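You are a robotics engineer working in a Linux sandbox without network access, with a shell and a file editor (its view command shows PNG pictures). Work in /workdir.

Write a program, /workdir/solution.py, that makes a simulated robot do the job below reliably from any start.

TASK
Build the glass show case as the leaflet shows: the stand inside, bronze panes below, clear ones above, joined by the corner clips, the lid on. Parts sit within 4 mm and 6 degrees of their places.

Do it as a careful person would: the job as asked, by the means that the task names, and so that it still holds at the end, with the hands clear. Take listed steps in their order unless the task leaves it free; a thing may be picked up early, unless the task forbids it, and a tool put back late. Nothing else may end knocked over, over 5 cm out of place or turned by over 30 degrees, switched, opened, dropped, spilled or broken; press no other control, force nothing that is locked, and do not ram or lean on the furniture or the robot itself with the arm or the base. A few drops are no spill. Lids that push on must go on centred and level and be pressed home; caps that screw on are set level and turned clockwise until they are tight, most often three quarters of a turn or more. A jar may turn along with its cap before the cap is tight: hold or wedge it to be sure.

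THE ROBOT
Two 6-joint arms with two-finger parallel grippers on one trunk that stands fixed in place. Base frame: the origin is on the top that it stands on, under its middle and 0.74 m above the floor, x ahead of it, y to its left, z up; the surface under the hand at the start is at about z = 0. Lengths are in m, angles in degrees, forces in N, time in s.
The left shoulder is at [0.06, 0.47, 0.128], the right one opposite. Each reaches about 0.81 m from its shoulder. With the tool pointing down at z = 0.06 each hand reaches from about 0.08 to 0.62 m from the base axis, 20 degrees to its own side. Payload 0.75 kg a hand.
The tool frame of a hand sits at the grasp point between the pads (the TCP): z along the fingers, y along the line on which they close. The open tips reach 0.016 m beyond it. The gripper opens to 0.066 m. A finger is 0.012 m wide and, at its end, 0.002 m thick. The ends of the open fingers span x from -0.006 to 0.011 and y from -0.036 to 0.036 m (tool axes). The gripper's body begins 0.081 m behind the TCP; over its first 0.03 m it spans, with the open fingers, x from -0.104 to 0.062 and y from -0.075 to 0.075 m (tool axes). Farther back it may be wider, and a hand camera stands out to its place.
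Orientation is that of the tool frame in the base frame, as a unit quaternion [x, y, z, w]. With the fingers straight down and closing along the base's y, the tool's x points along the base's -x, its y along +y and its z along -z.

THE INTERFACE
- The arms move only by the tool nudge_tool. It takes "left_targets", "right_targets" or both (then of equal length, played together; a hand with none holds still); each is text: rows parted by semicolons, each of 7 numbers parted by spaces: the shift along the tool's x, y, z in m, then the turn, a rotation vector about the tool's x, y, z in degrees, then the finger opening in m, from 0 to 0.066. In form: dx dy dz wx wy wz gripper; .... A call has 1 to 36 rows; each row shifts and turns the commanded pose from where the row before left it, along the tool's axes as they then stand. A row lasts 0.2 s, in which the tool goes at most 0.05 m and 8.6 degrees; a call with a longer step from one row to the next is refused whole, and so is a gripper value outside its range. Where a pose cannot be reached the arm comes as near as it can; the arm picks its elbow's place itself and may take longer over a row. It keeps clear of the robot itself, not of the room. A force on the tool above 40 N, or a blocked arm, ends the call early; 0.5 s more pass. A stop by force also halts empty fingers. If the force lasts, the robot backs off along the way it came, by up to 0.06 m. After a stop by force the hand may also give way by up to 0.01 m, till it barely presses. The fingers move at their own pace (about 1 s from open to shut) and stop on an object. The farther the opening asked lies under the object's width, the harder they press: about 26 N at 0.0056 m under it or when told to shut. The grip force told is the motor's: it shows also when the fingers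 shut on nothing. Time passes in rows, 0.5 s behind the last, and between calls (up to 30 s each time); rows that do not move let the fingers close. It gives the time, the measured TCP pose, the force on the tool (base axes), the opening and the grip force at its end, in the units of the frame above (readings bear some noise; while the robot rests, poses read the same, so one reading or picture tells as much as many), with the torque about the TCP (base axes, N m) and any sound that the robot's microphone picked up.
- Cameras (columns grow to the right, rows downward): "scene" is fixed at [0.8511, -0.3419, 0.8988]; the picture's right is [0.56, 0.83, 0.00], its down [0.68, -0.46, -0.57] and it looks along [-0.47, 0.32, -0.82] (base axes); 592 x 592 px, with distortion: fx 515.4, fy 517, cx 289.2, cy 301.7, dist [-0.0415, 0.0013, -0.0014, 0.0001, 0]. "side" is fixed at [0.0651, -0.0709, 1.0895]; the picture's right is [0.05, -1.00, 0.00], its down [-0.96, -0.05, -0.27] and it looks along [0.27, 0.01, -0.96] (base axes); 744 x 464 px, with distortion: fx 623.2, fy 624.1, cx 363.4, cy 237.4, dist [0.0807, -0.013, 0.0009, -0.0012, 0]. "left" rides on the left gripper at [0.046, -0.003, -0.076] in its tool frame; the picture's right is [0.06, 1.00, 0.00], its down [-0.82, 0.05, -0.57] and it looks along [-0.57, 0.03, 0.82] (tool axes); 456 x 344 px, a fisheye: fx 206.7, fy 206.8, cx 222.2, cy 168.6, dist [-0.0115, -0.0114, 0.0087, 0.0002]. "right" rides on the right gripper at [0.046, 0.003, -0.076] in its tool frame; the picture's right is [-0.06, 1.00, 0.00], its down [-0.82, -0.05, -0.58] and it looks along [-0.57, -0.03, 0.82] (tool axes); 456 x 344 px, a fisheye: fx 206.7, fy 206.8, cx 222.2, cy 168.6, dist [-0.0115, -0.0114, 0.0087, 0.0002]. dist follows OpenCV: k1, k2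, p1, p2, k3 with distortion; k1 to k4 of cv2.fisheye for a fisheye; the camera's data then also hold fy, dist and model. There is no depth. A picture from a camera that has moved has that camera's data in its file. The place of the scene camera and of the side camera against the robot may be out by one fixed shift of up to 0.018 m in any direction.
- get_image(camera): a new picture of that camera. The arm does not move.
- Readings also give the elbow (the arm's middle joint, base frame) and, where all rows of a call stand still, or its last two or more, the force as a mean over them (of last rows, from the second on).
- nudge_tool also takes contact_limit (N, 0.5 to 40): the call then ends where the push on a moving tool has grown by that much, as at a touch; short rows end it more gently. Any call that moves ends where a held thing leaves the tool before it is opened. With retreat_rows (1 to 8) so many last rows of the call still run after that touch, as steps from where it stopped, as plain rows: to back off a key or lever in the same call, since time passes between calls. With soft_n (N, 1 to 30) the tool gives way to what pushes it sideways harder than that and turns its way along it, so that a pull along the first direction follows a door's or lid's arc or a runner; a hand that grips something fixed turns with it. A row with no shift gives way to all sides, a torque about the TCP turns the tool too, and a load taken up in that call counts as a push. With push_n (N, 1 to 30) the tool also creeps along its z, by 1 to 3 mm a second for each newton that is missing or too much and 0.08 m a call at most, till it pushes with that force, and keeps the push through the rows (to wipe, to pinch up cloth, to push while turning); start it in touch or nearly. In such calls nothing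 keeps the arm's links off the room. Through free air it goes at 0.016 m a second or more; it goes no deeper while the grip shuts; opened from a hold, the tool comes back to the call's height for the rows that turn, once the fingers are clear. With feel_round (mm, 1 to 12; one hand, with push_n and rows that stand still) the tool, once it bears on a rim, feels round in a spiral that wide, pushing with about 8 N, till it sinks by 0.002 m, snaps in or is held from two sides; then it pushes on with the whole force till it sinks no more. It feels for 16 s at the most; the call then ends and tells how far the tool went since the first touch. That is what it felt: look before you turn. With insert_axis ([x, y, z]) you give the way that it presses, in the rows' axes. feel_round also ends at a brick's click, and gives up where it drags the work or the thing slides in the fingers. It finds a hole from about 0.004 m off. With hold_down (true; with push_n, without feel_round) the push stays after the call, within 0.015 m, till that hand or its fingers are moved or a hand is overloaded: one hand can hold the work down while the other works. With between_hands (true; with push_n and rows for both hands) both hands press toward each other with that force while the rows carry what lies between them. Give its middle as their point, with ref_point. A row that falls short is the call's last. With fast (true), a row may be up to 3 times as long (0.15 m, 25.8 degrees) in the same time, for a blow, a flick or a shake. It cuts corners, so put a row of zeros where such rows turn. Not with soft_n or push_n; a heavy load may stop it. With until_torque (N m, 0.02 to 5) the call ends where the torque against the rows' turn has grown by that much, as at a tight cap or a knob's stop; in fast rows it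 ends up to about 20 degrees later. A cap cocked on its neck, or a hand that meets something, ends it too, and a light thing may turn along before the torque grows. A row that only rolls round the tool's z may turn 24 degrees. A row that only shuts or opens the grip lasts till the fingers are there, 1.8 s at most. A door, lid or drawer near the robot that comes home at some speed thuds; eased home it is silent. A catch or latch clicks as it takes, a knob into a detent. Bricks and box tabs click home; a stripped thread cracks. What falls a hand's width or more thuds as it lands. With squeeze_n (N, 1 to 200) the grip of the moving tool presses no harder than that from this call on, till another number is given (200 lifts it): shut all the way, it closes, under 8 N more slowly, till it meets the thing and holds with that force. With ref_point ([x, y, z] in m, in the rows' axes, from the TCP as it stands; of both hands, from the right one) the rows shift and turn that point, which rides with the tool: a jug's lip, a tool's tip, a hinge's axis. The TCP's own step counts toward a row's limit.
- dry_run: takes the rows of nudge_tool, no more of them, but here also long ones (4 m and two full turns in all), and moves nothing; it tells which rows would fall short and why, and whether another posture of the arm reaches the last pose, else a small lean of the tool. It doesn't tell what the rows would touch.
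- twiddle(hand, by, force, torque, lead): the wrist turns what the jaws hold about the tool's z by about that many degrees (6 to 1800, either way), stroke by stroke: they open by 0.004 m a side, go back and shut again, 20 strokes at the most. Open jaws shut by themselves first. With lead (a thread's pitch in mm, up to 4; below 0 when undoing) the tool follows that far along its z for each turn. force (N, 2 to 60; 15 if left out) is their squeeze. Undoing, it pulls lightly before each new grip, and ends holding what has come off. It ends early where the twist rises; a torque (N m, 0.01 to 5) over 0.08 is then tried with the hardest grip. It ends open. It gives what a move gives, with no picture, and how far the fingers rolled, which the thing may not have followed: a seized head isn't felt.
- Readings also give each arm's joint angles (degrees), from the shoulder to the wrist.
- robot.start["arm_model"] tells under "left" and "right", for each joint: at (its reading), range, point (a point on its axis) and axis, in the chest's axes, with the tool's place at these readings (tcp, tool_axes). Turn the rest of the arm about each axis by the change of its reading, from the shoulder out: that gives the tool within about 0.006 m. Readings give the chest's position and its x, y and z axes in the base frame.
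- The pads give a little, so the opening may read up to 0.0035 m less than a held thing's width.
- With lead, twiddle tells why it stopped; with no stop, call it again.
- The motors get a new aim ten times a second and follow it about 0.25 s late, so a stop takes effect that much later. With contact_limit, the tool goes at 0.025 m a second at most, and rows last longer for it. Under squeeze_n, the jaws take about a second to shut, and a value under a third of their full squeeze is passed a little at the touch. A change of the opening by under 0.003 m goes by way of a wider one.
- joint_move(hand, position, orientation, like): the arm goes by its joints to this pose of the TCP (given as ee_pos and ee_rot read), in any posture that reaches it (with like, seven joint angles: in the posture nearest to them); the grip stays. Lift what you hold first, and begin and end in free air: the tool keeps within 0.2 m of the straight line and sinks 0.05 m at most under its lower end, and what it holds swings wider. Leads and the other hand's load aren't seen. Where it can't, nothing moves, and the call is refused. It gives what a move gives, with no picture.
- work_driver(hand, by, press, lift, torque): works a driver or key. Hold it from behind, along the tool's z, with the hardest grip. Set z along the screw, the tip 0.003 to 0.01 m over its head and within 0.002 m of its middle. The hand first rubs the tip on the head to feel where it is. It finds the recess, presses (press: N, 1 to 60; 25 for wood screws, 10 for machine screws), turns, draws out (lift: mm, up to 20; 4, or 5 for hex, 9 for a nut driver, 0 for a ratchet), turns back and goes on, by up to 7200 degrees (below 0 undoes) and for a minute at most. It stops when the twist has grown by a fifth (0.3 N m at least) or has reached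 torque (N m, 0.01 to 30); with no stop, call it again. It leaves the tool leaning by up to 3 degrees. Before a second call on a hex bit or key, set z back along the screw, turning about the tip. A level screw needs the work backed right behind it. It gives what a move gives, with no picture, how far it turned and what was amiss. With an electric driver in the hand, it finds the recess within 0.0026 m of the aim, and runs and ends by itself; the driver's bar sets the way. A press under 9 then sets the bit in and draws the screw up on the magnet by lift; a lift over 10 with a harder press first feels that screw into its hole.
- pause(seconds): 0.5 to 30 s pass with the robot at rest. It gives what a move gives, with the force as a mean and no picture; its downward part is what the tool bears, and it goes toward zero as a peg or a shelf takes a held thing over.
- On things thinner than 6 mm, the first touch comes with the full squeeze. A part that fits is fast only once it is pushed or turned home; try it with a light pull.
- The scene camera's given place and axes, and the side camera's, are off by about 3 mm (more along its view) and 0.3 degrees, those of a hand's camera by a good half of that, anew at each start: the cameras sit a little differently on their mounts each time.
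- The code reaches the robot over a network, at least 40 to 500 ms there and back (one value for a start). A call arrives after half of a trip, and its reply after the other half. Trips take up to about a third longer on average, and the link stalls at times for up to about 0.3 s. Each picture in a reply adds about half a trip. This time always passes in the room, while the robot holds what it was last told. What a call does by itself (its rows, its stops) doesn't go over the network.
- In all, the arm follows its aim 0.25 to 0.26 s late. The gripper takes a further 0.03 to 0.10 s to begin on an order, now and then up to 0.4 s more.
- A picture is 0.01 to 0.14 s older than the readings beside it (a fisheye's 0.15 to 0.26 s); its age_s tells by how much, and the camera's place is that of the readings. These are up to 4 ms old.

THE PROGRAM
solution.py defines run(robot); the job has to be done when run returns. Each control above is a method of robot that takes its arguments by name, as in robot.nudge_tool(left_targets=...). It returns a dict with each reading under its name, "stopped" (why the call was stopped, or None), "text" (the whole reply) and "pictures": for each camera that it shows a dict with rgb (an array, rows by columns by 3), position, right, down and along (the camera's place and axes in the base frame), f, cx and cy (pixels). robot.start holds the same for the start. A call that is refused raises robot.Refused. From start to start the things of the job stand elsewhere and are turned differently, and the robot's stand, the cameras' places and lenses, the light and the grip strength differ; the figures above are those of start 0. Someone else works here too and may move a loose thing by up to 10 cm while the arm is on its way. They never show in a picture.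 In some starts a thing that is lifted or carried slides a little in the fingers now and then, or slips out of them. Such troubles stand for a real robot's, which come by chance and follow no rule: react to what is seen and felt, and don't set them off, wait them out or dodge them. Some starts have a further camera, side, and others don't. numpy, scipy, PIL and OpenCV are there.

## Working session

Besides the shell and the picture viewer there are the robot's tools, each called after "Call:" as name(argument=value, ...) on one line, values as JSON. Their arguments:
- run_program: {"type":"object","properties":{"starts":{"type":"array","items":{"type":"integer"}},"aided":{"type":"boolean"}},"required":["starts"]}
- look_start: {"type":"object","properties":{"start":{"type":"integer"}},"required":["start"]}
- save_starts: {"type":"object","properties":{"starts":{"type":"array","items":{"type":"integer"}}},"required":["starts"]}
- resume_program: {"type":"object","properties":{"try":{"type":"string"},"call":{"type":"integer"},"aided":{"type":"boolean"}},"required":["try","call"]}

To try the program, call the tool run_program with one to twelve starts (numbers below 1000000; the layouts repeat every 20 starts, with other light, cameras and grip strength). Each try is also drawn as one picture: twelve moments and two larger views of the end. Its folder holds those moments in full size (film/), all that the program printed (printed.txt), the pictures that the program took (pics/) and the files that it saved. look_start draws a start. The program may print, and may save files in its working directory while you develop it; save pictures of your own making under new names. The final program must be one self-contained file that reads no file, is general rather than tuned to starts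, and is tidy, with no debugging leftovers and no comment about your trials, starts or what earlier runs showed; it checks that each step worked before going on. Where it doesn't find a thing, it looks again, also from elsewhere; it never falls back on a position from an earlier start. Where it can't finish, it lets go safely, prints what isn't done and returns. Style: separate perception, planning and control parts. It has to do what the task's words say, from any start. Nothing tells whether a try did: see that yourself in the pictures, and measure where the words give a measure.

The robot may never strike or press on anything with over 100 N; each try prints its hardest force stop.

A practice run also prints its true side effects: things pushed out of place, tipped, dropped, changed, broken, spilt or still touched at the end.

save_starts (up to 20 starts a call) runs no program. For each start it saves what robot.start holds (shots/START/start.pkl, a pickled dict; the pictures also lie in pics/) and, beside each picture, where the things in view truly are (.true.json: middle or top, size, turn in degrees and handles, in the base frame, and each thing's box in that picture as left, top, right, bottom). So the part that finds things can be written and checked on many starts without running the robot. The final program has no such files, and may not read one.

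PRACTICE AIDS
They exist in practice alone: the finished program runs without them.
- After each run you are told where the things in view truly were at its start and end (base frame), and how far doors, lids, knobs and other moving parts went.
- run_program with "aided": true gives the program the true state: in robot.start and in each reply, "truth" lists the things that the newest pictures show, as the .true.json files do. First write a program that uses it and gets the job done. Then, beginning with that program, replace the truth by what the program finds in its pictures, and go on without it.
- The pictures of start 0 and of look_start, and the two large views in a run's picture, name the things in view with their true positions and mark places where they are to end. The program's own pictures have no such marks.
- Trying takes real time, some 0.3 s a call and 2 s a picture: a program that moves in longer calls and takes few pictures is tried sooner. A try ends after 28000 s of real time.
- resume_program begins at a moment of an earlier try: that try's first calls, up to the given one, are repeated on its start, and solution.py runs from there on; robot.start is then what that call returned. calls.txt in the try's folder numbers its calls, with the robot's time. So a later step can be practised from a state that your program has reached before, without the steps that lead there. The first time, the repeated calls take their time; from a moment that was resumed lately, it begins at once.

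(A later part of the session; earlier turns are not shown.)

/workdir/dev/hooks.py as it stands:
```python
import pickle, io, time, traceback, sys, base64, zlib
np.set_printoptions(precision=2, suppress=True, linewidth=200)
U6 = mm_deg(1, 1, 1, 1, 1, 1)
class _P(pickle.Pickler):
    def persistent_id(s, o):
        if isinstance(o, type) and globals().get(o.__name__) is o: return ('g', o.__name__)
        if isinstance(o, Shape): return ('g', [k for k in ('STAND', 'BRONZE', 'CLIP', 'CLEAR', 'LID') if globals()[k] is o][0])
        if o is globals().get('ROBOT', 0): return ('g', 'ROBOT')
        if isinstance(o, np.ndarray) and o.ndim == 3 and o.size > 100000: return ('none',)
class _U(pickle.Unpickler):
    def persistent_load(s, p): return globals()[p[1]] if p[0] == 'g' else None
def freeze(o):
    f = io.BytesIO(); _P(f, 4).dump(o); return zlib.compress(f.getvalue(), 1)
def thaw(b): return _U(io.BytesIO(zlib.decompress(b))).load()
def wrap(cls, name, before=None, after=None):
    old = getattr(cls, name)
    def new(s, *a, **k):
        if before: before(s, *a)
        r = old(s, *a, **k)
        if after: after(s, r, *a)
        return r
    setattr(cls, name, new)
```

Call:
run_program(starts=[530,531,533,535,537,538,539,543,545,547,551,556], aided=true)

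```text
start 530: the program ran to its end; ended at 1132 s after 416 calls; force stops 0; side effects: none; picture: runs/028_start530/film.png
truly, at the start (base frame, m): display stand middle [0.404, 0.319, 0.049], turned 61.0 degrees; case lid middle [0.31, -0.426, 0.037], turned 129.0 degrees; bronze pane middle [0.26, 0.125, 0.07], turned -90.0 degrees; clear pane middle [0.26, -0.225, 0.07], turned -90.0 degrees; corner clip middle [0.206, 0.407, 0.014], turned 24.0 degrees; bronze pane middle [0.302, 0.125, 0.07], turned -90.0 degrees; clear pane middle [0.302, -0.225, 0.07], turned -90.0 degrees; corner clip middle [0.243, 0.293, 0.031], turned 100.0 degrees; bronze pane middle [0.344, 0.125, 0.07], turned -90.0 degrees; clear pane middle [0.344, -0.225, 0.07], turned -90.0 degrees; corner clip middle [0.375, 0.403, 0.016], turned 120.0 degrees; bronze pane middle [0.386, 0.125, 0.07], turned -90.0 degrees; clear pane middle [0.386, -0.225, 0.07], turned -90.0 degrees; corner clip middle [0.324, 0.269, 0.031], turned 102.0 degrees; case plinth middle [0.255, -0.05, 0.029], turned -90.0 degrees; show case job board middle [0.285, -0.05, 0.016], turned -90.0 degrees
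truly, at the end (base frame, m): display stand middle [0.255, -0.051, 0.061], turned 17.0 degrees; case lid middle [0.31, -0.426, 0.037], turned 129.0 degrees; bronze pane middle [0.255, -0.111, 0.082], turned -180.0 degrees; clear pane middle [0.26, -0.225, 0.07], turned -90.0 degrees; corner clip middle [0.206, 0.407, 0.014], turned 24.0 degrees; bronze pane middle [0.316, -0.05, 0.082], turned -90.0 degrees; clear pane middle [0.302, -0.225, 0.07], turned -90.0 degrees; corner clip middle [0.243, 0.293, 0.031], turned 100.0 degrees; bronze pane middle [0.255, 0.011, 0.082], turned -180.0 degrees; clear pane middle [0.344, -0.225, 0.07], turned -90.0 degrees; corner clip middle [0.375, 0.403, 0.016], turned 120.0 degrees; bronze pane middle [0.26, 0.19, 0.07], turned 90.0 degrees; clear pane middle [0.386, -0.225, 0.07], turned -90.0 degrees; corner clip middle [0.324, 0.269, 0.031], turned 102.0 degrees; show case leaflet middle [0.56, -0.38, 0.133], turned -90.0 degrees; case plinth middle [0.255, -0.05, 0.029], turned -90.0 degrees
28 DROPPLAN ('bronze pane', (1, 3), 'clip')
88 DROPPED bronze pane row 6
Setback: the bronze pane slipped out of the left hand.
102 PANESEARCH 6 none
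183 DROPPED bronze pane row 10
Setback: the bronze pane slipped out of the left hand.
197 PANESEARCH 6 none
209 PANESEARCH 6 none
221 PANESEARCH 6 none
233 PANESEARCH 6 none
245 PANESEARCH 6 none
257 PANESEARCH 6 none
269 PANESEARCH 6 none
281 PANESEARCH 6 none
293 PANESEARCH 6 0.53 at 97.3 164.4 15.9 tilt 87 err 92.3 -75.6 -54.1 truetilt 180
293 NO SALVAGE
Setback: there is no way to move the bronze pane.
305 PANESEARCH 6 0.50 at 95.1 166.0 18.6 tilt 87 err 90.1 -74.0 -51.4 truetilt 180
305 NO SALVAGE
Setback: there is no way to move the bronze pane.
317 PANESEARCH 6 none
329 PANESEARCH 6 none
341 PANESEARCH 6 none
353 PANESEARCH 6 none
365 PANESEARCH 6 none
377 PANESEARCH 6 none
389 PANESEARCH 6 none
401 PANESEARCH 6 none
413 PANESEARCH 6 none
Giving up: a bronze pane cannot be found.
Not built in: 1 x bronze pane, 4 x clip, 4 x clear pane, 1 x lid.
calls 416 real 1711 in calls 1134

start 531: the program ran to its end; ended at 574 s after 262 calls; force stops 0; side effects: none; picture: runs/028_start531/film.png
truly, at the start (base frame, m): display stand middle [0.443, 0.247, 0.049], turned -142.0 degrees; case lid middle [0.313, -0.445, 0.037], turned 103.0 degrees; bronze pane middle [0.26, 0.125, 0.07], turned -90.0 degrees; clear pane middle [0.26, -0.225, 0.07], turned -90.0 degrees; corner clip middle [0.195, 0.307, 0.031], turned 129.0 degrees; bronze pane middle [0.302, 0.125, 0.07], turned -90.0 degrees; clear pane middle [0.302, -0.225, 0.07], turned -90.0 degrees; corner clip middle [0.206, 0.191, 0.031], turned -12.0 degrees; bronze pane middle [0.344, 0.125, 0.07], turned -90.0 degrees; clear pane middle [0.344, -0.225, 0.07], turned -90.0 degrees; corner clip middle [0.297, 0.304, 0.031], turned 93.0 degrees; bronze pane middle [0.386,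 0.125, 0.07], turned -90.0 degrees; clear pane middle [0.386, -0.225, 0.07], turned -90.0 degrees; corner clip middle [0.317, 0.228, 0.031], turned -113.0 degrees; show case leaflet middle [0.56, -0.38, 0.133], turned -90.0 degrees; case plinth middle [0.255, -0.05, 0.029], turned -90.0 degrees
truly, at the end (base frame, m): display stand middle [0.255, -0.05, 0.061], turned -116.0 degrees; case lid middle [0.313, -0.445, 0.037], turned 103.0 degrees; bronze pane middle [0.194, -0.05, 0.082], turned -174.0 degrees; clear pane middle [0.26, -0.225, 0.07], turned -90.0 degrees; corner clip middle [0.195, 0.307, 0.031], turned 129.0 degrees; bronze pane middle [0.256, -0.111, 0.082], turned 0.0 degrees; clear pane middle [0.302, -0.225, 0.07], turned -90.0 degrees; corner clip middle [0.206, 0.191, 0.031], turned -12.0 degrees; bronze pane middle [0.255, 0.011, 0.082], turned -180.0 degrees; clear pane middle [0.344, -0.225, 0.07], turned -90.0 degrees; corner clip middle [0.297, 0.304, 0.031], turned 93.0 degrees; bronze pane middle [0.571, 0.232, 0.003], turned -31.0 degrees; clear pane middle [0.386, -0.225, 0.07], turned -90.0 degrees; corner clip middle [0.317, 0.228, 0.031], turned -113.0 degrees; show case leaflet middle [0.56, -0.38, 0.133], turned -90.0 degrees; case plinth middle [0.255, -0.05, 0.029], turned -90.0 degrees
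28 DROPPLAN ('bronze pane', (0, 2), 'clip')
56 DROPPED bronze pane row 11
Setback: the bronze pane slipped out of the right hand.
70 PANESEARCH 6 0.73 at -80.0 38.2 44.8 tilt 89 err -0.0 0.2 -1.2 truetilt 90
70 SCOOP right cost 1.8 pad -114.9 25.7 50.9 slant 30 grip -18.0 0.0 94.0
76 SALVAGED
175 DROPPED bronze pane row 10
Setback: the bronze pane slipped out of the left hand.
190 PANESEARCH 6 0.75 at 316.5 282.0 2.4 tilt 90 err 0.5 0.0 -0.6 truetilt 90
190 NO SALVAGE
236 NO SALVAGE
Setback: there is no way to move the bronze pane.
248 PANESEARCH 6 0.70 at 315.7 282.4 3.7 tilt 90 err -0.3 0.4 0.7 truetilt 90
248 NO SALVAGE
Setback: there is no way to move the bronze pane.
260 PANESEARCH 6 0.67 at 315.9 282.2 3.3 tilt 90 err -0.1 0.2 0.3 truetilt 90
260 NO SALVAGE
Giving up: a bronze pane lies where the fingers cannot take it.
Not built in: 1 x bronze pane, 4 x clip, 4 x clear pane, 1 x lid.
calls 262 real 1067 in calls 738

start 533: the program ran to its end; ended at 490 s after 205 calls; force stops 0; side effects: none; picture: runs/028_start533/film.png
truly, at the start (base frame, m): display stand middle [0.387, 0.245, 0.049], turned -174.0 degrees; case lid middle [0.299, -0.396, 0.037], turned -170.0 degrees; bronze pane middle [0.26, 0.125, 0.07], turned -90.0 degrees; clear pane middle [0.26, -0.225, 0.07], turned -90.0 degrees; corner clip middle [0.197, 0.36, 0.031], turned -75.0 degrees; bronze pane middle [0.302, 0.125, 0.07], turned -90.0 degrees; clear pane middle [0.302, -0.225, 0.07], turned -90.0 degrees; corner clip middle [0.226, 0.309, 0.031], turned -135.0 degrees; bronze pane middle [0.344, 0.125, 0.07], turned -90.0 degrees; clear pane middle [0.344, -0.225, 0.07], turned -90.0 degrees; corner clip middle [0.288, 0.402, 0.016], turned -77.0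 degrees; bronze pane middle [0.386, 0.125, 0.07], turned -90.0 degrees; clear pane middle [0.386, -0.225, 0.07], turned -90.0 degrees; corner clip middle [0.356, 0.343, 0.031], turned -90.0 degrees; case plinth middle [0.255, -0.05, 0.029], turned -90.0 degrees; show case job board middle [0.285, -0.05, 0.016], turned -90.0 degrees
truly, at the end (base frame, m): display stand middle [0.255, -0.051, 0.061], turned 9.0 degrees; case lid middle [0.299, -0.396, 0.037], turned -170.0 degrees; bronze pane middle [0.255, -0.111, 0.082], turned -180.0 degrees; clear pane middle [0.26, -0.225, 0.07], turned -90.0 degrees; corner clip middle [0.197, 0.36, 0.031], turned -75.0 degrees; bronze pane middle [0.194, -0.05, 0.082], turned -90.0 degrees; clear pane middle [0.302, -0.225, 0.07], turned -90.0 degrees; corner clip middle [0.226, 0.309, 0.031], turned -135.0 degrees; bronze pane middle [0.255, 0.011, 0.082], turned 0.0 degrees; clear pane middle [0.344, -0.225, 0.07], turned -90.0 degrees; corner clip middle [0.288, 0.402, 0.016], turned -77.0 degrees; bronze pane middle [0.576, 0.233, 0.003], turned -29.0 degrees; clear pane middle [0.386, -0.225, 0.07], turned -90.0 degrees; corner clip middle [0.356, 0.343, 0.031], turned -90.0 degrees; show case leaflet middle [0.568, -0.363, 0.133], turned -90.0 degrees; case plinth middle [0.255, -0.05, 0.029], turned -90.0 degrees
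Setback: the stand is not where it was.
38 DROPPLAN ('bronze pane', (1, 3), 'clip')
95 DROPPED bronze pane row 10
Setback: the bronze pane slipped out of the left hand.
110 PANESEARCH 6 0.75 at 322.7 282.3 2.4 tilt 90 err 1.7 -0.7 -0.6 truetilt 90
110 NO SALVAGE
141 NO SALVAGE
177 NO SALVAGE
Setback: there is no way to move the bronze pane.
190 PANESEARCH 6 0.72 at 321.0 282.9 3.7 tilt 90 err 0.0 -0.1 0.7 truetilt 90
190 NO SALVAGE
Setback: there is no way to move the bronze pane.
202 PANESEARCH 6 0.67 at 321.2 283.0 3.6 tilt 90 err 0.2 0.0 0.6 truetilt 90
202 NO SALVAGE
Giving up: a bronze pane lies where the fingers cannot take it.
Not built in: 1 x bronze pane, 4 x clip, 4 x clear pane, 1 x lid.
calls 205 real 921 in calls 596

start 535: the program ran to its end; ended at 826 s after 405 calls; force stops 0; side effects: none; picture: runs/028_start535/film.png
truly, at the start (base frame, m): display stand middle [0.449, 0.269, 0.049], turned -121.0 degrees; case lid middle [0.318, -0.461, 0.037], turned 8.0 degrees; bronze pane middle [0.26, 0.125, 0.07], turned -90.0 degrees; clear pane middle [0.26, -0.225, 0.07], turned -90.0 degrees; corner clip middle [0.206, 0.347, 0.031], turned 112.0 degrees; bronze pane middle [0.302, 0.125, 0.07], turned -90.0 degrees; clear pane middle [0.302, -0.225, 0.07], turned -90.0 degrees; corner clip middle [0.266, 0.269, 0.031], turned 36.0 degrees; bronze pane middle [0.344, 0.125, 0.07], turned -90.0 degrees; clear pane middle [0.344, -0.225, 0.07], turned -90.0 degrees; corner clip middle [0.362, 0.295, 0.031], turned 13.0 degrees; bronze pane middle [0.386, 0.125, 0.07], turned -90.0 degrees; clear pane middle [0.386, -0.225, 0.07], turned -90.0 degrees; corner clip middle [0.346, 0.234, 0.031], turned 17.0 degrees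; show case leaflet middle [0.565, -0.388, 0.133], turned -91.0 degrees; case plinth middle [0.255, -0.05, 0.029], turned -90.0 degrees
truly, at the end (base frame, m): display stand middle [0.256, -0.05, 0.061], turned 30.0 degrees; case lid middle [0.318, -0.461, 0.037], turned 8.0 degrees; bronze pane middle [0.256, -0.111, 0.082], turned -180.0 degrees; clear pane middle [0.256, -0.225, 0.07], turned -90.0 degrees; corner clip middle [0.203, -0.103, 0.138], turned -180.0 degrees; bronze pane middle [0.194, -0.05, 0.082], turned -90.0 degrees; clear pane middle [0.225, -0.352, 0.029], turned 85.0 degrees; corner clip middle [0.307, -0.102, 0.138], turned -90.0 degrees; bronze pane middle [0.256, 0.011, 0.082], turned 0.0 degrees; clear pane middle [0.344, -0.225, 0.07], turned -90.0 degrees; corner clip middle [0.203, 0.002, 0.138], turned 90.0 degrees; bronze pane middle [0.316, -0.05, 0.082], turned -90.0 degrees; clear pane middle [0.386, -0.225, 0.07], turned -90.0 degrees; corner clip middle [0.308, 0.002, 0.138], turned 0.0 degrees; show case leaflet middle [0.565, -0.388, 0.133], turned -91.0 degrees; case plinth middle [0.255, -0.05, 0.029], turned -90.0 degrees
29 DROPPLAN ('clear pane', (0,), 'lid')
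385 DROPPED clear pane row 12
Setback: the clear pane slipped out of the right hand.
400 PANESEARCH 6 0.65 at -30.8 -302.1 29.0 tilt 80 err -0.8 -0.1 -0.0 truetilt 88
400 SCOOP right cost 4.5 pad -69.6 -326.3 44.1 slant 40 grip -36.0 0.0 99.0
Setback: the right arm: out of reach.
Giving up: a clear pane cannot be found.
Not built in: 4 x clear pane, 1 x lid.
calls 405 real 1460 in calls 1112

start 537: the program ran to its end; ended at 648 s after 335 calls; force stops 0; side effects: none; picture: runs/028_start537/film.png
truly, at the start (base frame, m): display stand middle [0.428, 0.26, 0.049], turned -84.0 degrees; case lid middle [0.342, -0.484, 0.035], turned -116.0 degrees; bronze pane middle [0.26, 0.125, 0.07], turned -90.0 degrees; clear pane middle [0.26, -0.225, 0.07], turned -90.0 degrees; corner clip middle [0.273, 0.356, 0.031], turned -56.0 degrees; bronze pane middle [0.302, 0.125, 0.07], turned -90.0 degrees; clear pane middle [0.302, -0.225, 0.07], turned -90.0 degrees; corner clip middle [0.277, 0.243, 0.031], turned -134.0 degrees; bronze pane middle [0.344, 0.125, 0.07], turned -90.0 degrees; clear pane middle [0.344, -0.225, 0.07], turned -90.0 degrees; corner clip middle [0.36, 0.402, 0.016], turned 52.0 degrees; bronze pane middle [0.386, 0.125, 0.07], turned -90.0 degrees; clear pane middle [0.386, -0.225, 0.07], turned -90.0 degrees; corner clip middle [0.335, 0.245, 0.031], turned -180.0 degrees; case plinth middle [0.255, -0.05, 0.029], turned -90.0 degrees; show case job board middle [0.285, -0.05, 0.016], turned -90.0 degrees
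truly, at the end (base frame, m): display stand middle [0.255, -0.05, 0.061], turned -8.0 degrees; case lid middle [0.342, -0.484, 0.035], turned -116.0 degrees; bronze pane middle [0.255, -0.111, 0.082], turned -180.0 degrees; clear pane middle [0.26, -0.225, 0.07], turned -90.0 degrees; corner clip middle [0.203, -0.102, 0.138], turned -180.0 degrees; bronze pane middle [0.255, 0.011, 0.082], turned -180.0 degrees; clear pane middle [0.302, -0.225, 0.07], turned -90.0 degrees; corner clip middle [0.203, 0.002, 0.138], turned 90.0 degrees; bronze pane middle [0.194, -0.05, 0.082], turned -90.0 degrees; clear pane middle [0.344, -0.225, 0.07], turned -90.0 degrees; corner clip middle [0.307, -0.102, 0.138], turned -90.0 degrees; bronze pane middle [0.316, -0.049, 0.082], turned -90.0 degrees; clear pane middle [0.386, -0.225, 0.07], turned -90.0 degrees; corner clip middle [0.307, 0.003, 0.138], turned 0.0 degrees; show case leaflet middle [0.56, -0.38, 0.133], turned -90.0 degrees; case plinth middle [0.255, -0.05, 0.029], turned -90.0 degrees
29 DROPPLAN ('clip', (1, 2), 'clear pane')
219 DROPPED clip row 4
Setback: the clip slipped out of the left hand.
263 DROPPED clip row 3
Setback: the clip slipped out of the left hand.
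Giving up: dev stop.
Not built in: 4 x clear pane, 1 x lid.
calls 335 real 1188 in calls 933

start 538: the program ran to its end; ended at 500 s after 236 calls; force stops 0; side effects: none; picture: runs/028_start538/film.png
truly, at the start (base frame, m): display stand middle [0.488, 0.284, 0.034], turned 33.0 degrees; case lid middle [0.357, -0.432, 0.037], turned -9.0 degrees; bronze pane middle [0.26, 0.125, 0.07], turned -90.0 degrees; clear pane middle [0.26, -0.225, 0.07], turned -90.0 degrees; corner clip middle [0.291, 0.329, 0.031], turned -70.0 degrees; bronze pane middle [0.302, 0.125, 0.07], turned -90.0 degrees; clear pane middle [0.302, -0.225, 0.07], turned -90.0 degrees; corner clip middle [0.245, 0.24, 0.031], turned -100.0 degrees; bronze pane middle [0.344, 0.125, 0.07], turned -90.0 degrees; clear pane middle [0.344, -0.225, 0.07], turned -90.0 degrees; corner clip middle [0.35, 0.272, 0.031], turned -75.0 degrees; bronze pane middle [0.386, 0.125, 0.07], turned -90.0 degrees; clear pane middle [0.386, -0.225, 0.07], turned -90.0 degrees; corner clip middle [0.356, 0.218, 0.031], turned -65.0 degrees; show case leaflet middle [0.563, -0.377, 0.133], turned -91.0 degrees; case plinth middle [0.255, -0.05, 0.029], turned -90.0 degrees
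truly, at the end (base frame, m): display stand middle [0.256, -0.05, 0.061], turned -72.0 degrees; case lid middle [0.357, -0.432, 0.037], turned -9.0 degrees; bronze pane middle [0.255, -0.111, 0.082], turned -180.0 degrees; clear pane middle [0.26, -0.225, 0.07], turned -90.0 degrees; corner clip middle [0.291, 0.329, 0.031], turned -70.0 degrees; bronze pane middle [0.316, -0.05, 0.082], turned -90.0 degrees; clear pane middle [0.302, -0.225, 0.07], turned -90.0 degrees; corner clip middle [0.245, 0.24, 0.031], turned -100.0 degrees; bronze pane middle [0.256, 0.011, 0.082], turned -180.0 degrees; clear pane middle [0.344, -0.225, 0.07], turned -90.0 degrees; corner clip middle [0.35, 0.272, 0.031], turned -75.0 degrees; bronze pane middle [0.194, -0.05, 0.082], turned -90.0 degrees; clear pane middle [0.386, -0.225, 0.07], turned -90.0 degrees; corner clip middle [0.356, 0.218, 0.031], turned -65.0 degrees; show case leaflet middle [0.563, -0.377, 0.133], turned -91.0 degrees; case plinth middle [0.255, -0.05, 0.029], turned -90.0 degrees
29 DROPPLAN ('bronze pane', (2, 3), 'clip')
128 DROPPED bronze pane row 8
Setback: the bronze pane slipped out of the left hand.
143 PANESEARCH 6 0.57 at 65.9 43.8 97.4 tilt 1 err 0.9 -0.2 -0.6 truetilt 0
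143 SCOOP right cost 1.2 pad 66.2 25.7 136.9 slant 0 grip 18.0 0.0 94.0
152 SALVAGED
190 DROPPED bronze pane row 4
Setback: the bronze pane slipped out of the left hand.
204 PANESEARCH 6 0.68 at 38.2 155.3 33.4 tilt 89 err 0.2 0.3 -0.6 truetilt 90
204 SCOOP left cost 5.0 pad 8.4 119.4 45.4 slant 40 grip 36.0 0.0 99.0
210 SALVAGED
Giving up: dev stop.
Not built in: 4 x clip, 4 x clear pane, 1 x lid.
calls 236 real 937 in calls 658

start 539: the program ran to its end; ended at 731 s after 260 calls; force stops 0; side effects: none; picture: runs/028_start539/film.png
truly, at the start (base frame, m): display stand middle [0.47, 0.348, 0.034], turned -51.0 degrees; case lid middle [0.292, -0.464, 0.037], turned 142.0 degrees; bronze pane middle [0.26, 0.125, 0.07], turned -90.0 degrees; clear pane middle [0.26, -0.225, 0.07], turned -90.0 degrees; corner clip middle [0.214, 0.33, 0.031], turned -32.0 degrees; bronze pane middle [0.302, 0.125, 0.07], turned -90.0 degrees; clear pane middle [0.302, -0.225, 0.07], turned -90.0 degrees; corner clip middle [0.292, 0.225, 0.031], turned -80.0 degrees; bronze pane middle [0.344, 0.125, 0.07], turned -90.0 degrees; clear pane middle [0.344, -0.225, 0.07], turned -90.0 degrees; corner clip middle [0.314, 0.408, 0.016], turned -70.0 degrees; bronze pane middle [0.386, 0.125, 0.07], turned -90.0 degrees; clear pane middle [0.386, -0.225, 0.07], turned -90.0 degrees; corner clip middle [0.335, 0.245, 0.031], turned -180.0 degrees; case plinth middle [0.255, -0.05, 0.029], turned -90.0 degrees; show case job board middle [0.285, -0.05, 0.016], turned -90.0 degrees
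truly, at the end (base frame, m): display stand middle [0.256, -0.052, 0.061], turned -110.0 degrees; case lid middle [0.292, -0.465, 0.037], turned 141.0 degrees; bronze pane middle [0.255, -0.112, 0.082], turned -180.0 degrees; clear pane middle [0.26, -0.226, 0.07], turned -90.0 degrees; corner clip middle [0.215, 0.33, 0.031], turned -32.0 degrees; bronze pane middle [0.317, -0.051, 0.082], turned -90.0 degrees; clear pane middle [0.302, -0.226, 0.07], turned -90.0 degrees; corner clip middle [0.292, 0.224, 0.031], turned -80.0 degrees; bronze pane middle [0.256, 0.01, 0.082], turned -180.0 degrees; clear pane middle [0.344, -0.226, 0.07], turned -90.0 degrees; corner clip middle [0.314, 0.408, 0.016], turned -70.0 degrees; bronze pane middle [0.194, -0.051, 0.082], turned -90.0 degrees; clear pane middle [0.386, -0.226, 0.07], turned -90.0 degrees; corner clip middle [0.317, 0.275, 0.031], turned -92.0 degrees; show case leaflet middle [0.561, -0.401, 0.133], turned -90.0 degrees; case plinth middle [0.255, -0.051, 0.029], turned -90.0 degrees
28 DROPPLAN ('bronze pane', (1, 3), 'clip')
83 DROPPED bronze pane row 12
Setback: the bronze pane slipped out of the left hand.
97 PANESEARCH 6 0.60 at 151.8 294.3 18.2 tilt 89 err 0.8 0.3 0.2 truetilt 90
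97 DRAG left 2 0.0 100.0
Setback: the bronze pane had to be slid to where it can be taken.
114 PANESEARCH 6 0.69 at 158.9 340.4 18.7 tilt 90 err 0.9 0.4 0.7 truetilt 90
114 DRAG left 2 0.0 55.0
Setback: the bronze pane had to be slid to where it can be taken.
130 PANESEARCH 6 0.67 at 161.2 373.5 17.7 tilt 90 err 1.2 0.5 -0.3 truetilt 90
130 SCOOP left cost 4.6 pad 189.4 410.8 29.0 slant 40 grip -36.0 0.0 99.0
138 SALVAGED
Setback: something is in the way of the left hand.
175 PANESEARCH 6 none
215 DROPPED bronze pane row 4
Setback: the bronze pane slipped out of the left hand.
229 PANESEARCH 6 0.55 at 36.4 154.8 33.1 tilt 88 err 0.4 0.8 -0.9 truetilt 90
229 SCOOP left cost 3.7 pad 1.3 119.2 45.5 slant 30 grip 36.0 0.0 99.0
237 SALVAGED
Giving up: dev stop.
Not built in: 4 x clip, 4 x clear pane, 1 x lid.
calls 260 real 1420 in calls 914

start 543: the program ran to its end; ended at 727 s after 313 calls; force stops 0; side effects: none; picture: runs/028_start543/film.png
truly, at the start (base frame, m): display stand middle [0.418, 0.312, 0.049], turned 71.0 degrees; case lid middle [0.288, -0.396, 0.037], turned -175.0 degrees; bronze pane middle [0.26, 0.125, 0.07], turned -90.0 degrees; clear pane middle [0.26, -0.225, 0.07], turned -90.0 degrees; corner clip middle [0.233, 0.305, 0.031], turned 57.0 degrees; bronze pane middle [0.302, 0.125, 0.07], turned -90.0 degrees; clear pane middle [0.302, -0.225, 0.07], turned -90.0 degrees; corner clip middle [0.169, 0.299, 0.031], turned -132.0 degrees; bronze pane middle [0.344, 0.125, 0.07], turned -90.0 degrees; clear pane middle [0.344, -0.225, 0.07], turned -90.0 degrees; corner clip middle [0.312, 0.304, 0.031], turned 68.0 degrees; bronze pane middle [0.386, 0.125, 0.07], turned -90.0 degrees; clear pane middle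 [0.386, -0.225, 0.07], turned -90.0 degrees; corner clip middle [0.335, 0.245, 0.031], turned -180.0 degrees; case plinth middle [0.255, -0.05, 0.029], turned -90.0 degrees; show case job board middle [0.285, -0.05, 0.016], turned -90.0 degrees
truly, at the end (base frame, m): display stand middle [0.255, -0.05, 0.061], turned 41.0 degrees; case lid middle [0.288, -0.396, 0.037], turned -175.0 degrees; bronze pane middle [0.194, -0.05, 0.082], turned -90.0 degrees; clear pane middle [0.26, -0.225, 0.07], turned -90.0 degrees; corner clip middle [0.233, 0.305, 0.031], turned 57.0 degrees; bronze pane middle [0.255, -0.111, 0.082], turned 0.0 degrees; clear pane middle [0.302, -0.225, 0.07], turned -90.0 degrees; corner clip middle [0.169, 0.299, 0.031], turned -132.0 degrees; bronze pane middle [0.255, 0.011, 0.082], turned 0.0 degrees; clear pane middle [0.344, -0.225, 0.07], turned -90.0 degrees; corner clip middle [0.312, 0.304, 0.031], turned 68.0 degrees; bronze pane middle [0.322, 0.232, 0.018], turned -83.0 degrees; clear pane middle [0.386, -0.225, 0.07], turned -90.0 degrees; corner clip middle [0.429, 0.194, 0.031], turned 120.0 degrees; show case leaflet middle [0.565, -0.384, 0.133], turned -89.0 degrees; case plinth middle [0.255, -0.05, 0.029], turned -90.0 degrees
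28 DROPPLAN ('bronze pane', (0, 2), 'clip')
55 DROPPED bronze pane row 10
Setback: the bronze pane slipped out of the right hand.
69 PANESEARCH 6 0.67 at -40.5 -6.1 97.3 tilt 7 err -0.5 -0.1 0.3 truetilt 7
69 SCOOP right cost 0.9 pad -37.8 -8.8 136.6 slant 0 grip 0.0 0.0 94.0
76 SALVAGED
216 DROPPED bronze pane row 10
Setback: the bronze pane slipped out of the left hand.
230 PANESEARCH 6 0.68 at 67.3 282.0 18.3 tilt 89 err 0.3 0.0 0.3 truetilt 90
230 NO SALVAGE
Setback: something is in the way of the left hand.
247 PANESEARCH 6 none
247 NO SALVAGE
287 NO SALVAGE
Setback: there is no way to move the bronze pane.
299 PANESEARCH 6 0.68 at 67.2 282.4 18.1 tilt 90 err 0.2 0.4 0.1 truetilt 90
299 NO SALVAGE
Setback: there is no way to move the bronze pane.
311 PANESEARCH 6 0.60 at 67.2 282.1 18.5 tilt 90 err 0.2 0.1 0.5 truetilt 90
311 NO SALVAGE
Giving up: a bronze pane lies where the fingers cannot take it.
Not built in: 1 x bronze pane, 4 x clip, 4 x clear pane, 1 x lid.
calls 313 real 1329 in calls 902

start 545: the program ran to its end; ended at 314 s after 105 calls; force stops 0; side effects: none; picture: runs/028_start545/film.png
truly, at the start (base frame, m): display stand middle [0.463, 0.333, 0.049], turned 15.0 degrees; case lid middle [0.327, -0.413, 0.037], turned 145.0 degrees; bronze pane middle [0.31, 0.125, 0.07], turned -90.0 degrees; clear pane middle [0.31, -0.225, 0.07], turned -90.0 degrees; corner clip middle [0.242, 0.296, 0.031], turned -112.0 degrees; bronze pane middle [0.352, 0.125, 0.07], turned -90.0 degrees; clear pane middle [0.352, -0.225, 0.07], turned -90.0 degrees; corner clip middle [0.223, 0.229, 0.031], turned -81.0 degrees; bronze pane middle [0.394, 0.125, 0.07], turned -90.0 degrees; clear pane middle [0.394, -0.225, 0.07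], turned -90.0 degrees; corner clip middle [0.33, 0.372, 0.031], turned -167.0 degrees; bronze pane middle [0.436, 0.125, 0.07], turned -90.0 degrees; clear pane middle [0.436, -0.225, 0.07], turned -90.0 degrees; corner clip middle [0.376, 0.265, 0.031], turned 75.0 degrees; case plinth middle [0.305, -0.05, 0.029], turned -90.0 degrees; show case job board middle [0.335, -0.05, 0.016], turned -90.0 degrees
truly, at the end (base frame, m): display stand middle [0.305, -0.05, 0.061], turned -15.0 degrees; case lid middle [0.327, -0.413, 0.037], turned 145.0 degrees; bronze pane middle [0.475, 0.469, 0.055], turned 1.0 degrees; clear pane middle [0.31, -0.225, 0.07], turned -90.0 degrees; corner clip middle [0.242, 0.296, 0.031], turned -112.0 degrees; bronze pane middle [0.438, 0.475, 0.055], turned 0.0 degrees; clear pane middle [0.352, -0.225, 0.07], turned -90.0 degrees; corner clip middle [0.223, 0.229, 0.031], turned -81.0 degrees; bronze pane middle [0.394, 0.125, 0.07], turned -90.0 degrees; clear pane middle [0.394, -0.225, 0.07], turned -90.0 degrees; corner clip middle [0.33, 0.372, 0.031], turned -168.0 degrees; bronze pane middle [0.436, 0.125, 0.07], turned -90.0 degrees; clear pane middle [0.436, -0.225, 0.07], turned -90.0 degrees; corner clip middle [0.376, 0.265, 0.031], turned 75.0 degrees; show case leaflet middle [0.61, -0.38, 0.133], turned -90.0 degrees; case plinth middle [0.305, -0.05, 0.029], turned -90.0 degrees
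28 DROPPLAN ('bronze pane', (0, 2), 'clip')
56 DROPPED bronze pane row 4
Setback: the bronze pane slipped out of the right hand.
70 PANESEARCH 6 0.54 at 25.4 147.6 76.7 tilt 23 err -0.6 -0.4 -0.3 truetilt 23
70 SCOOP left cost 1.8 pad 32.6 148.3 108.9 slant 30 grip 0.0 0.0 94.0
80 SALVAGED
Setback: the bronze pane has slid in the fingers.
Setback: the bronze pane has slid in the fingers.
Setback: the bronze pane has slid in the fingers.
Setback: there is no way to move the bronze pane.
Setback: there is no way to move the bronze pane.
Setback: there is no way to move the bronze pane.
Setback: there is no way to move the bronze pane.
Setback: there is no way to move the bronze pane.
Setback: there is no way to move the bronze pane.
Setback: there is no way to move the bronze pane.
Setback: there is no way to move the bronze pane.
Giving up: too many steps have failed.
Not built in: 4 x bronze pane, 4 x clip, 4 x clear pane, 1 x lid.
calls 105 real 578 in calls 344

start 547: the program ran to its end; ended at 946 s after 432 calls; force stops 0; side effects: none; picture: runs/028_start547/film.png
truly, at the start (base frame, m): display stand middle [0.432, 0.163, 0.049], turned -61.0 degrees; case lid middle [0.313, -0.44, 0.037], turned 106.0 degrees; bronze pane middle [0.26, 0.125, 0.07], turned -90.0 degrees; clear pane middle [0.26, -0.225, 0.07], turned -90.0 degrees; corner clip middle [0.248, 0.304, 0.031], turned 16.0 degrees; bronze pane middle [0.302, 0.125, 0.07], turned -90.0 degrees; clear pane middle [0.302, -0.225, 0.07], turned -90.0 degrees; corner clip middle [0.213, 0.172, 0.031], turned 0.0 degrees; bronze pane middle [0.344, 0.125, 0.07], turned -90.0 degrees; clear pane middle [0.344, -0.225, 0.07], turned -90.0 degrees; corner clip middle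 [0.348, 0.287, 0.031], turned 4.0 degrees; bronze pane middle [0.386, 0.125, 0.07], turned -90.0 degrees; clear pane middle [0.386, -0.225, 0.07], turned -90.0 degrees; corner clip middle [0.335, 0.245, 0.031], turned -180.0 degrees; show case leaflet middle [0.568, -0.354, 0.133], turned -90.0 degrees; case plinth middle [0.255, -0.05, 0.029], turned -90.0 degrees
truly, at the end (base frame, m): display stand middle [0.255, -0.05, 0.061], turned 89.0 degrees; case lid middle [0.313, -0.44, 0.037], turned 106.0 degrees; bronze pane middle [0.255, -0.111, 0.082], turned -180.0 degrees; clear pane middle [0.317, -0.049, 0.193], turned -90.0 degrees; corner clip middle [0.202, 0.003, 0.137], turned 89.0 degrees; bronze pane middle [0.194, -0.05, 0.082], turned -90.0 degrees; clear pane middle [0.255, -0.111, 0.193], turned -92.0 degrees; corner clip middle [0.309, -0.103, 0.137], turned -90.0 degrees; bronze pane middle [0.317, -0.05, 0.082], turned 90.0 degrees; clear pane middle [0.254, 0.012, 0.193], turned -180.0 degrees; corner clip middle [0.202, -0.103, 0.137], turned -179.0 degrees; bronze pane middle [0.255, 0.011, 0.082], turned -180.0 degrees; clear pane middle [0.193, -0.05, 0.193], turned -90.0 degrees; corner clip middle [0.308, 0.003, 0.137], turned 0.0 degrees; show case leaflet middle [0.568, -0.354, 0.133], turned -90.0 degrees; case plinth middle [0.255, -0.05, 0.029], turned -90.0 degrees
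42 DROPPLAN ('clear pane', (0,), 'lid')
284 DROPPED clear pane row 11
Setback: the clear pane slipped out of the right hand.
298 PANESEARCH 6 0.72 at 5.3 -116.1 91.6 tilt 9 err -0.7 -0.1 0.6 truetilt 83
298 SCOOP right cost 1.2 pad -8.3 -113.3 132.7 slant 0 grip -18.0 0.0 94.0
306 SALVAGED
Giving up: dev stop.
Not built in: 1 x lid.
calls 432 real 1624 in calls 1255

start 551: the program ran to its end; ended at 574 s after 253 calls; force stops 0; side effects: none; picture: runs/028_start551/film.png
truly, at the start (base frame, m): display stand middle [0.443, 0.247, 0.049], turned -142.0 degrees; case lid middle [0.313, -0.445, 0.037], turned 103.0 degrees; bronze pane middle [0.26, 0.125, 0.07], turned -90.0 degrees; clear pane middle [0.26, -0.225, 0.07], turned -90.0 degrees; corner clip middle [0.195, 0.307, 0.031], turned 129.0 degrees; bronze pane middle [0.302, 0.125, 0.07], turned -90.0 degrees; clear pane middle [0.302, -0.225, 0.07], turned -90.0 degrees; corner clip middle [0.206, 0.191, 0.031], turned -12.0 degrees; bronze pane middle [0.344, 0.125, 0.07], turned -90.0 degrees; clear pane middle [0.344, -0.225, 0.07], turned -90.0 degrees; corner clip middle [0.297, 0.304, 0.031], turned 93.0 degrees; bronze pane middle [0.386, 0.125, 0.07], turned -90.0 degrees; clear pane middle [0.386, -0.225, 0.07], turned -90.0 degrees; corner clip middle [0.317, 0.228, 0.031], turned -113.0 degrees; case plinth middle [0.255, -0.05, 0.029], turned -90.0 degrees; show case job board middle [0.285, -0.05, 0.016], turned -90.0 degrees
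truly, at the end (base frame, m): display stand middle [0.255, -0.051, 0.061], turned -67.0 degrees; case lid middle [0.313, -0.445, 0.037], turned 103.0 degrees; bronze pane middle [0.255, 0.011, 0.082], turned 93.0 degrees; clear pane middle [0.26, -0.225, 0.07], turned -90.0 degrees; corner clip middle [0.195, 0.307, 0.031], turned 129.0 degrees; bronze pane middle [0.316, -0.05, 0.082], turned -90.0 degrees; clear pane middle [0.302, -0.225, 0.07], turned -90.0 degrees; corner clip middle [0.206, 0.191, 0.031], turned -12.0 degrees; bronze pane middle [0.194, -0.05, 0.082], turned -90.0 degrees; clear pane middle [0.344, -0.225, 0.07], turned -90.0 degrees; corner clip middle [0.297, 0.304, 0.031], turned 93.0 degrees; bronze pane middle [0.255, -0.111, 0.082], turned 180.0 degrees; clear pane middle [0.386, -0.225, 0.07], turned -90.0 degrees; corner clip middle [0.317, 0.228, 0.031], turned -113.0 degrees; show case leaflet middle [0.56, -0.38, 0.133], turned -90.0 degrees; case plinth middle [0.255, -0.05, 0.029], turned -90.0 degrees
28 DROPPLAN ('bronze pane', (0, 2), 'clip')
57 DROPPED bronze pane row 6
Setback: the bronze pane slipped out of the right hand.
71 PANESEARCH 6 0.57 at -8.6 102.9 44.0 tilt 82 err 0.4 0.9 1.0 truetilt 93
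71 SCOOP left cost 2.9 pad -22.5 132.8 48.3 slant 40 grip 0.0 0.0 99.0
81 SALVAGED
163 DROPPED bronze pane row 8
Setback: the bronze pane slipped out of the left hand.
178 PANESEARCH 6 0.56 at 60.3 43.8 97.0 tilt 5 err -0.7 -0.2 -0.0 truetilt 5
178 SCOOP right cost 1.2 pad 57.6 25.9 136.4 slant 0 grip 18.0 0.0 94.0
185 SALVAGED
Giving up: dev stop.
Not built in: 4 x clip, 4 x clear pane, 1 x lid.
calls 253 real 1016 in calls 716

start 556: the program ran to its end; ended at 650 s after 263 calls; force stops 0; side effects: none; picture: runs/028_start556/film.png
truly, at the start (base frame, m): display stand middle [0.436, 0.296, 0.049], turned -22.0 degrees; case lid middle [0.367, -0.446, 0.037], turned -91.0 degrees; bronze pane middle [0.26, 0.125, 0.07], turned -90.0 degrees; clear pane middle [0.26, -0.225, 0.07], turned -90.0 degrees; corner clip middle [0.231, 0.335, 0.031], turned 116.0 degrees; bronze pane middle [0.302, 0.125, 0.07], turned -90.0 degrees; clear pane middle [0.302, -0.225, 0.07], turned -90.0 degrees; corner clip middle [0.221, 0.228, 0.031], turned 106.0 degrees; bronze pane middle [0.344, 0.125, 0.07], turned -90.0 degrees; clear pane middle [0.344, -0.225, 0.07], turned -90.0 degrees; corner clip middle [0.327, 0.349, 0.031], turned 77.0 degrees; bronze pane middle [0.386, 0.125, 0.07], turned -90.0 degrees; clear pane middle [0.386, -0.225, 0.07], turned -90.0 degrees; corner clip middle [0.365, 0.225, 0.031], turned 116.0 degrees; case plinth middle [0.255, -0.05, 0.029], turned -90.0 degrees; show case job board middle [0.285, -0.05, 0.016], turned -90.0 degrees
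truly, at the end (base frame, m): display stand middle [0.256, -0.051, 0.061], turned -37.0 degrees; case lid middle [0.367, -0.446, 0.037], turned -91.0 degrees; bronze pane middle [0.255, -0.111, 0.082], turned 180.0 degrees; clear pane middle [0.26, -0.225, 0.07], turned -90.0 degrees; corner clip middle [0.231, 0.335, 0.031], turned 116.0 degrees; bronze pane middle [0.194, -0.05, 0.082], turned 90.0 degrees; clear pane middle [0.302, -0.225, 0.07], turned -90.0 degrees; corner clip middle [0.238, 0.24, 0.031], turned 112.0 degrees; bronze pane middle [0.316, -0.05, 0.082], turned -90.0 degrees; clear pane middle [0.344, -0.225, 0.07], turned -90.0 degrees; corner clip middle [0.327, 0.349, 0.031], turned 77.0 degrees; bronze pane middle [0.255, 0.01, 0.082], turned 180.0 degrees; clear pane middle [0.386, -0.225, 0.07], turned -90.0 degrees; corner clip middle [0.365, 0.225, 0.031], turned 116.0 degrees; show case leaflet middle [0.562, -0.392, 0.133], turned -90.0 degrees; case plinth middle [0.255, -0.05, 0.029], turned -90.0 degrees
30 DROPPLAN ('bronze pane', (1, 3), 'clip')
88 DROPPED bronze pane row 10
Setback: the bronze pane slipped out of the left hand.
102 PANESEARCH 6 0.74 at -109.0 258.1 17.4 tilt 89 err 0.0 0.1 -0.6 truetilt 90
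102 SCOOP left cost 4.4 pad -142.1 247.8 29.5 slant 40 grip -18.0 0.0 99.0
109 SALVAGED
Setback: the right arm: stopped in row 23 (left hand): the held thing left the tool; the commanded pose is now the measured one.
162 PANESEARCH 6 none
212 DROPPED bronze pane row 7
Setback: the bronze pane slipped out of the left hand.
226 PANESEARCH 6 0.61 at -81.4 135.3 32.9 tilt 76 err 0.6 1.3 0.9 truetilt 91
226 SCOOP left cost 2.9 pad -116.3 140.5 43.8 slant 30 grip 0.0 0.0 99.0
235 SALVAGED
Giving up: dev stop.
Not built in: 4 x clip, 4 x clear pane, 1 x lid.
calls 263 real 1136 in calls 819
```

```bash
cd /workdir; grep -v "judged\|meas " runs/028_start535/trace.txt | sed -n '/DROPPED/,$p' | cut -c1-170 | head -50; echo; grep -v "judged\|meas \|moved" runs/028_start545/trace.txt | sed -n '/DROPPED/,$p' | cut -c1-170 | head -40; tail -8 runs/028_start535/calls.txt | cut -c1-250
```

```text
385 DROPPED clear pane row 12
386 TROUBLE the clear pane slipped out of the right hand
386 recover
388    moved r 12 off -1.1 0.9 -0.2 0.1 -0.4 0.4 contact
388 search
389    moved r 11 off -1.4 -0.2 0.2 0.2 -0.1 -0.0 
391    moved r 14 off -0.2 -0.3 -0.2 0.1 0.0 0.0 
393    moved r 6 off -0.4 1.0 0.4 0.2 -0.0 -0.1 
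395    moved r 6 off -0.0 -0.1 0.8 -0.1 -0.2 0.0 
397    moved r 31 off -0.2 0.6 0.3 0.1 -0.1 -0.2 
399    moved r 14 off -0.9 1.1 0.9 -0.2 -0.0 0.1 
400 PANESEARCH 6 0.65 at -30.8 -302.1 29.0 tilt 80 err -0.8 -0.1 -0.0 truetilt 88
400 SCOOP right cost 4.5 pad -69.6 -326.3 44.1 slant 40 grip -36.0 0.0 99.0
402 TROUBLE the right arm: out of reach
402 recover
403    moved r 23 off -1.5 0.6 -1.6 -0.1 0.0 0.2 contact
403 search
403 finish
403 recover
404    moved r 4 off -0.5 0.3 -1.7 0.1 0.1 0.2 contact
405    moved r 10 off -0.3 0.2 -1.8 -0.1 0.0 0.1 

56 DROPPED bronze pane row 4
57 TROUBLE the bronze pane slipped out of the right hand
57 recover
58 search
70 PANESEARCH 6 0.54 at 25.4 147.6 76.7 tilt 23 err -0.6 -0.4 -0.3 truetilt 23
70 SCOOP left cost 1.8 pad 32.6 148.3 108.9 slant 30 grip 0.0 0.0 94.0
80 SALVAGED
80 DELIVER left to 0.0 61.0 27.3 final cost 0.1 lean 0
80 insert
82   watcher at -139.0 -134.8 58.6
84    hold -0.1 -1.1 1.0 1.0 -4.8 -0.3
84   survey keys -8.7 2.4 54.0 | -10.0 2.7 37.3 rot 1.2 8.8 0.1 seat 0.0 0.0 0.0 0.0 0.0 0.0 w 9.3
84 TROUBLE the bronze pane has slid in the fingers
84 recover
84 DELIVER left to 5.0 175.0 15.0 regrip cost 0.1 lean 5
84 insert
87   watcher at -137.8 -136.9 57.3
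89    hold 2.0 -1.0 1.2 0.0 -5.2 1.6
89   survey keys -2.0 2.7 52.9 | -2.4 -1.3 43.9 rot -0.9 4.8 -2.0 seat 0.0 0.0 0.0 0.0 0.0 0.0 w 9.3
89 TROUBLE the bronze pane has slid in the fingers
89 recover
89 DELIVER left to 5.0 175.0 15.0 regrip cost 0.1 lean 5
89 insert
92   watcher at -162.3 -157.8 119.3
94    hold 0.6 -2.2 1.1 -0.7 -5.0 -0.3
94   survey keys -2.7 -0.3 50.3 | -2.9 3.1 43.9 rot -0.3 3.4 1.8 seat 0.0 0.0 0.0 0.0 0.0 0.0 w 9.3
94 TROUBLE the bronze pane has slid in the fingers
94 recover
94 TROUBLE there is no way to move the bronze pane
94 recover
94 TROUBLE there is no way to move the bronze pane
94 recover
94 TROUBLE there is no way to move the bronze pane
94 recover
94 TROUBLE there is no way to move the bronze pane
94 recover
94 TROUBLE there is no way to move the bronze pane
94 recover
94 TROUBLE there is no way to move the bronze pane
94 recover
398 759.7 s get_image
399 764.3 s nudge_tool
400 764.4 s get_image
401 787.5 s nudge_tool
402 788.3 s joint_move
403 793.9 s nudge_tool
404 822.4 s nudge_tool
405 825.6 s nudge_tool
```

```bash
cd /workdir; for s in 539 543 556; do echo == $s; grep -v "judged\|meas " runs/028_start$s/trace.txt | grep -B9 -A3 "TROUBLE something\|TROUBLE the right arm: stop" | cut -c1-170; done; cat dev/lib.py | head -70
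```

```text
== 539
154   survey keys 0.8 -1.5 -0.1 | 0.8 -2.2 0.9 rot -0.5 -0.5 -0.3 seat 0.0 0.0 0.0 0.0 0.0 0.0 w 4.5
154   ENTERED
154 true_up
154 let_go
156    moved l 4 off 0.7 -1.7 0.5 -0.3 -0.3 -0.2 
158 CHECKED bronze pane 0.4 -0.1 -0.0 0.0 -0.0 0.1
158 FETCH bronze pane left from 47.0 175.0 15.0 rest - lean 30 t 961
160    moved l 43 off 0.9 -0.3 -2.1 -0.1 0.1 -0.0 
162    moved l 7 off 8.8 -4.2 24.6 -3.2 -2.4 1.0 
162 TROUBLE something is in the way of the left hand
162 recover
163    moved l 12 off -1.0 -2.2 0.1 -0.4 -0.2 -0.5 contact
163 search
== 543
223    moved l 7 off 0.5 -0.4 2.5 0.2 -0.1 -0.1 
225    moved l 18 off 0.8 0.1 1.0 0.3 -0.3 0.1 
227    moved l 3 off -0.6 -0.4 0.7 -0.2 -0.4 -0.0 
229    moved l 7 off 1.8 0.1 1.5 0.0 -0.2 0.0 
230 PANESEARCH 6 0.68 at 67.3 282.0 18.3 tilt 89 err 0.3 0.0 0.3 truetilt 90
230 NO SALVAGE
230 FETCH bronze pane left from 89.0 175.0 15.0 rest - lean 0 t 837
232    moved l 38 off 1.4 1.0 0.4 0.1 0.2 -0.0 
234    moved l 7 off 4.5 0.6 20.9 -1.6 -2.1 0.4 
234 TROUBLE something is in the way of the left hand
234 recover
235    moved l 16 off -0.6 -1.0 -0.1 -0.2 0.1 -0.2 contact
235 search
== 556
137    moved l 31 off 1.7 2.3 0.7 -0.1 -0.1 -0.1 
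139    moved l 7 off 1.9 -0.7 -0.9 0.1 0.1 0.2 
140    moved l 1 off 0.7 0.1 -1.1 -0.1 0.1 -0.3 
142    moved l 4 off 1.1 -0.7 -1.7 -0.2 -0.0 -0.0 
143   slide 0.0
144    moved l 2 off 0.5 -0.4 -0.1 -0.2 -0.1 -0.1 
145   slide 0.0
145 DELIVER left to 0.0 61.0 27.3 final cost 0.0 lean 0
145 insert
148 TROUBLE the right arm: stopped in row 23 (left hand): the held thing left the tool; the commanded pose is now the measured one
148 recover
150    moved l 8 off 0.3 -0.6 3.3 -0.3 -0.5 -0.2 contact
150 search
import os; os.environ["OMP_NUM_THREADS"]="1"; os.environ["OPENBLAS_NUM_THREADS"]="1"
import glob,pickle,time,sys
for f in sorted(glob.glob('/workdir/src/*.py')): exec(compile(open(f).read(),f,'exec'))
exec(open('/workdir/dev/hooks.py').read())
def save(name,imgs,cols=2):
    h=max(i.shape[0] for i in imgs);w=max(i.shape[1] for i in imgs);rows=(len(imgs)+cols-1)//cols
    W=np.zeros((rows*h,cols*w,3),np.uint8)
    for k,i in enumerate(imgs): W[k//cols*h:k//cols*h+i.shape[0],k%cols*w:k%cols*w+i.shape[1]]=i
    cv2.imwrite(name,W[...,::-1])
def show(view,fit=None,scale=2,gamma=.7,crop=None,pts=None):
    img=cv2.resize((255*(view.rgb.clip(0,255)/255)**gamma).astype(np.uint8),None,fx=scale,fy=scale,interpolation=cv2.INTER_CUBIC)
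    def dot(u,col):
        u=(u+.5)*scale-.5
        if np.abs(u).max()<5000: cv2.circle(img,(int(u[0]*16),int(u[1]*16)),14 if scale>1.5 else 9,col,-1,cv2.LINE_AA,4)
    if fit is not None:
        k=0
        for p in fit.probes:
            n=len(p.points)
            if p.view is view:
                mv=(fit.offsets-fit.misses)[k:k+n,0]; hit=(fit.strengths*np.exp(-.5*(fit.misses/.9)**2))[k:k+n].max(1,initial=0)
                for u,h in zip(p.pixels+mv[:,None]*p.normals,hit): dot(u,(0,80,255) if h>.4 else (255,0,0))
            k+=n
    if pts is not None:
        for u in view.project(pts): dot(u,(255,0,255))
    if crop is not None:
        x0,y0,x1,y1=[int(c*scale) for c in crop]; img=img[max(y0,0):y1,max(x0,0):x1]
    return img
def tool_of(r,h): return frame(Rotation.from_quat(r[h+'_ee_rot']).as_matrix(),r[h+'_ee_pos'])

def load(run):
    run=rundir(run)
    L=pickle.load(open(run+'/log.pkl','rb'))
    for n,k,r,t in L:
        for p in (r.get('pictures') or {}).values(): p['rgb']=cv2.imdecode(p['rgb'],-1)
    return L
def rectify(v,T,us,vs,step,grid,gamma=.5):
    a,b=np.meshgrid(np.arange(*us,step),np.arange(*vs,step));u=v.project(apply(T,np.stack([a,b,a*0],-1)*MM))
    im=(255*(v.colours(u,v.rgb).clip(0,255)/255)**gamma*v.inside(u,0)[...,None]).astype(np.uint8)
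    for g in range(-2000,2000,grid):
        if us[0]<=g<us[1]: c=int((g-us[0])/step);im[::4,c]=(255,0,0);cv2.putText(im,str(g),(c+1,10),0,.35,(255,0,0))
        if vs[0]<=g<vs[1]: c=int((g-vs[0])/step);im[c,::4]=(255,0,0);cv2.putText(im,str(g),(0,c-1),0,.35,(255,0,0))
    return im

import json
def rundir(run):
    if isinstance(run,str) and ':' in run: return '/workdir/runs/%03d_start%s'%(int(run.split(':')[0]),run.split(':')[1])
    return sorted(glob.glob('/workdir/runs/%03d_*'%run))[0] if not isinstance(run,str) else run
def snaps(run): return pickle.load(open(rundir(run)+'/snaps.pkl','rb'))
class Replay:
    def __init__(s,L,i=0): s.L,s.i,s.start=L,i,L[0][2]
    def get_image(s,camera):
        s.i+=1;assert s.L[s.i][0]=='get_image',s.L[s.i][0];return s.L[s.i][2]
def refill(v,L):
    c=L[v.index][1]['camera'];w=View(L[v.index][2]['pictures'][c],v.gains if hasattr(v,'gains') else white_balance(start_of(3)['pictures'][c]));v.rgb,v.smooth=w.rgb,w.smooth;return v
FITS=[]
wrap(Fit,'__init__',None,lambda s,*a:(FITS.append(s),FITS.__delitem__(slice(0,-20))))
def start_of(n): return pickle.load(open(f'/workdir/shots/{n}/start.pkl','rb'))
def truth_of(n): return [t for f in glob.glob(f'/workdir/shots/{n}/pics/*.true.json') for t in json.load(open(f))['things']]

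wrap(Sight,'find_camera',None,lambda s,r,h,v,n:setattr(v,'located',r))
def _calstate(s,d):
    s.__dict__.update(d)
    if 'lessons' not in d:
        I=np.linalg.inv(s.covariance);w,V=np.linalg.eigh(I-np.eye(24));A=(V*np.sqrt(w.clip(1e-6))).T
        s.lessons=list(np.c_[A,np.linalg.solve(A.T,I@s.x)].reshape(4,6,25));s.TOO_ODD=1e9
Calibration.__setstate__=_calstate
```

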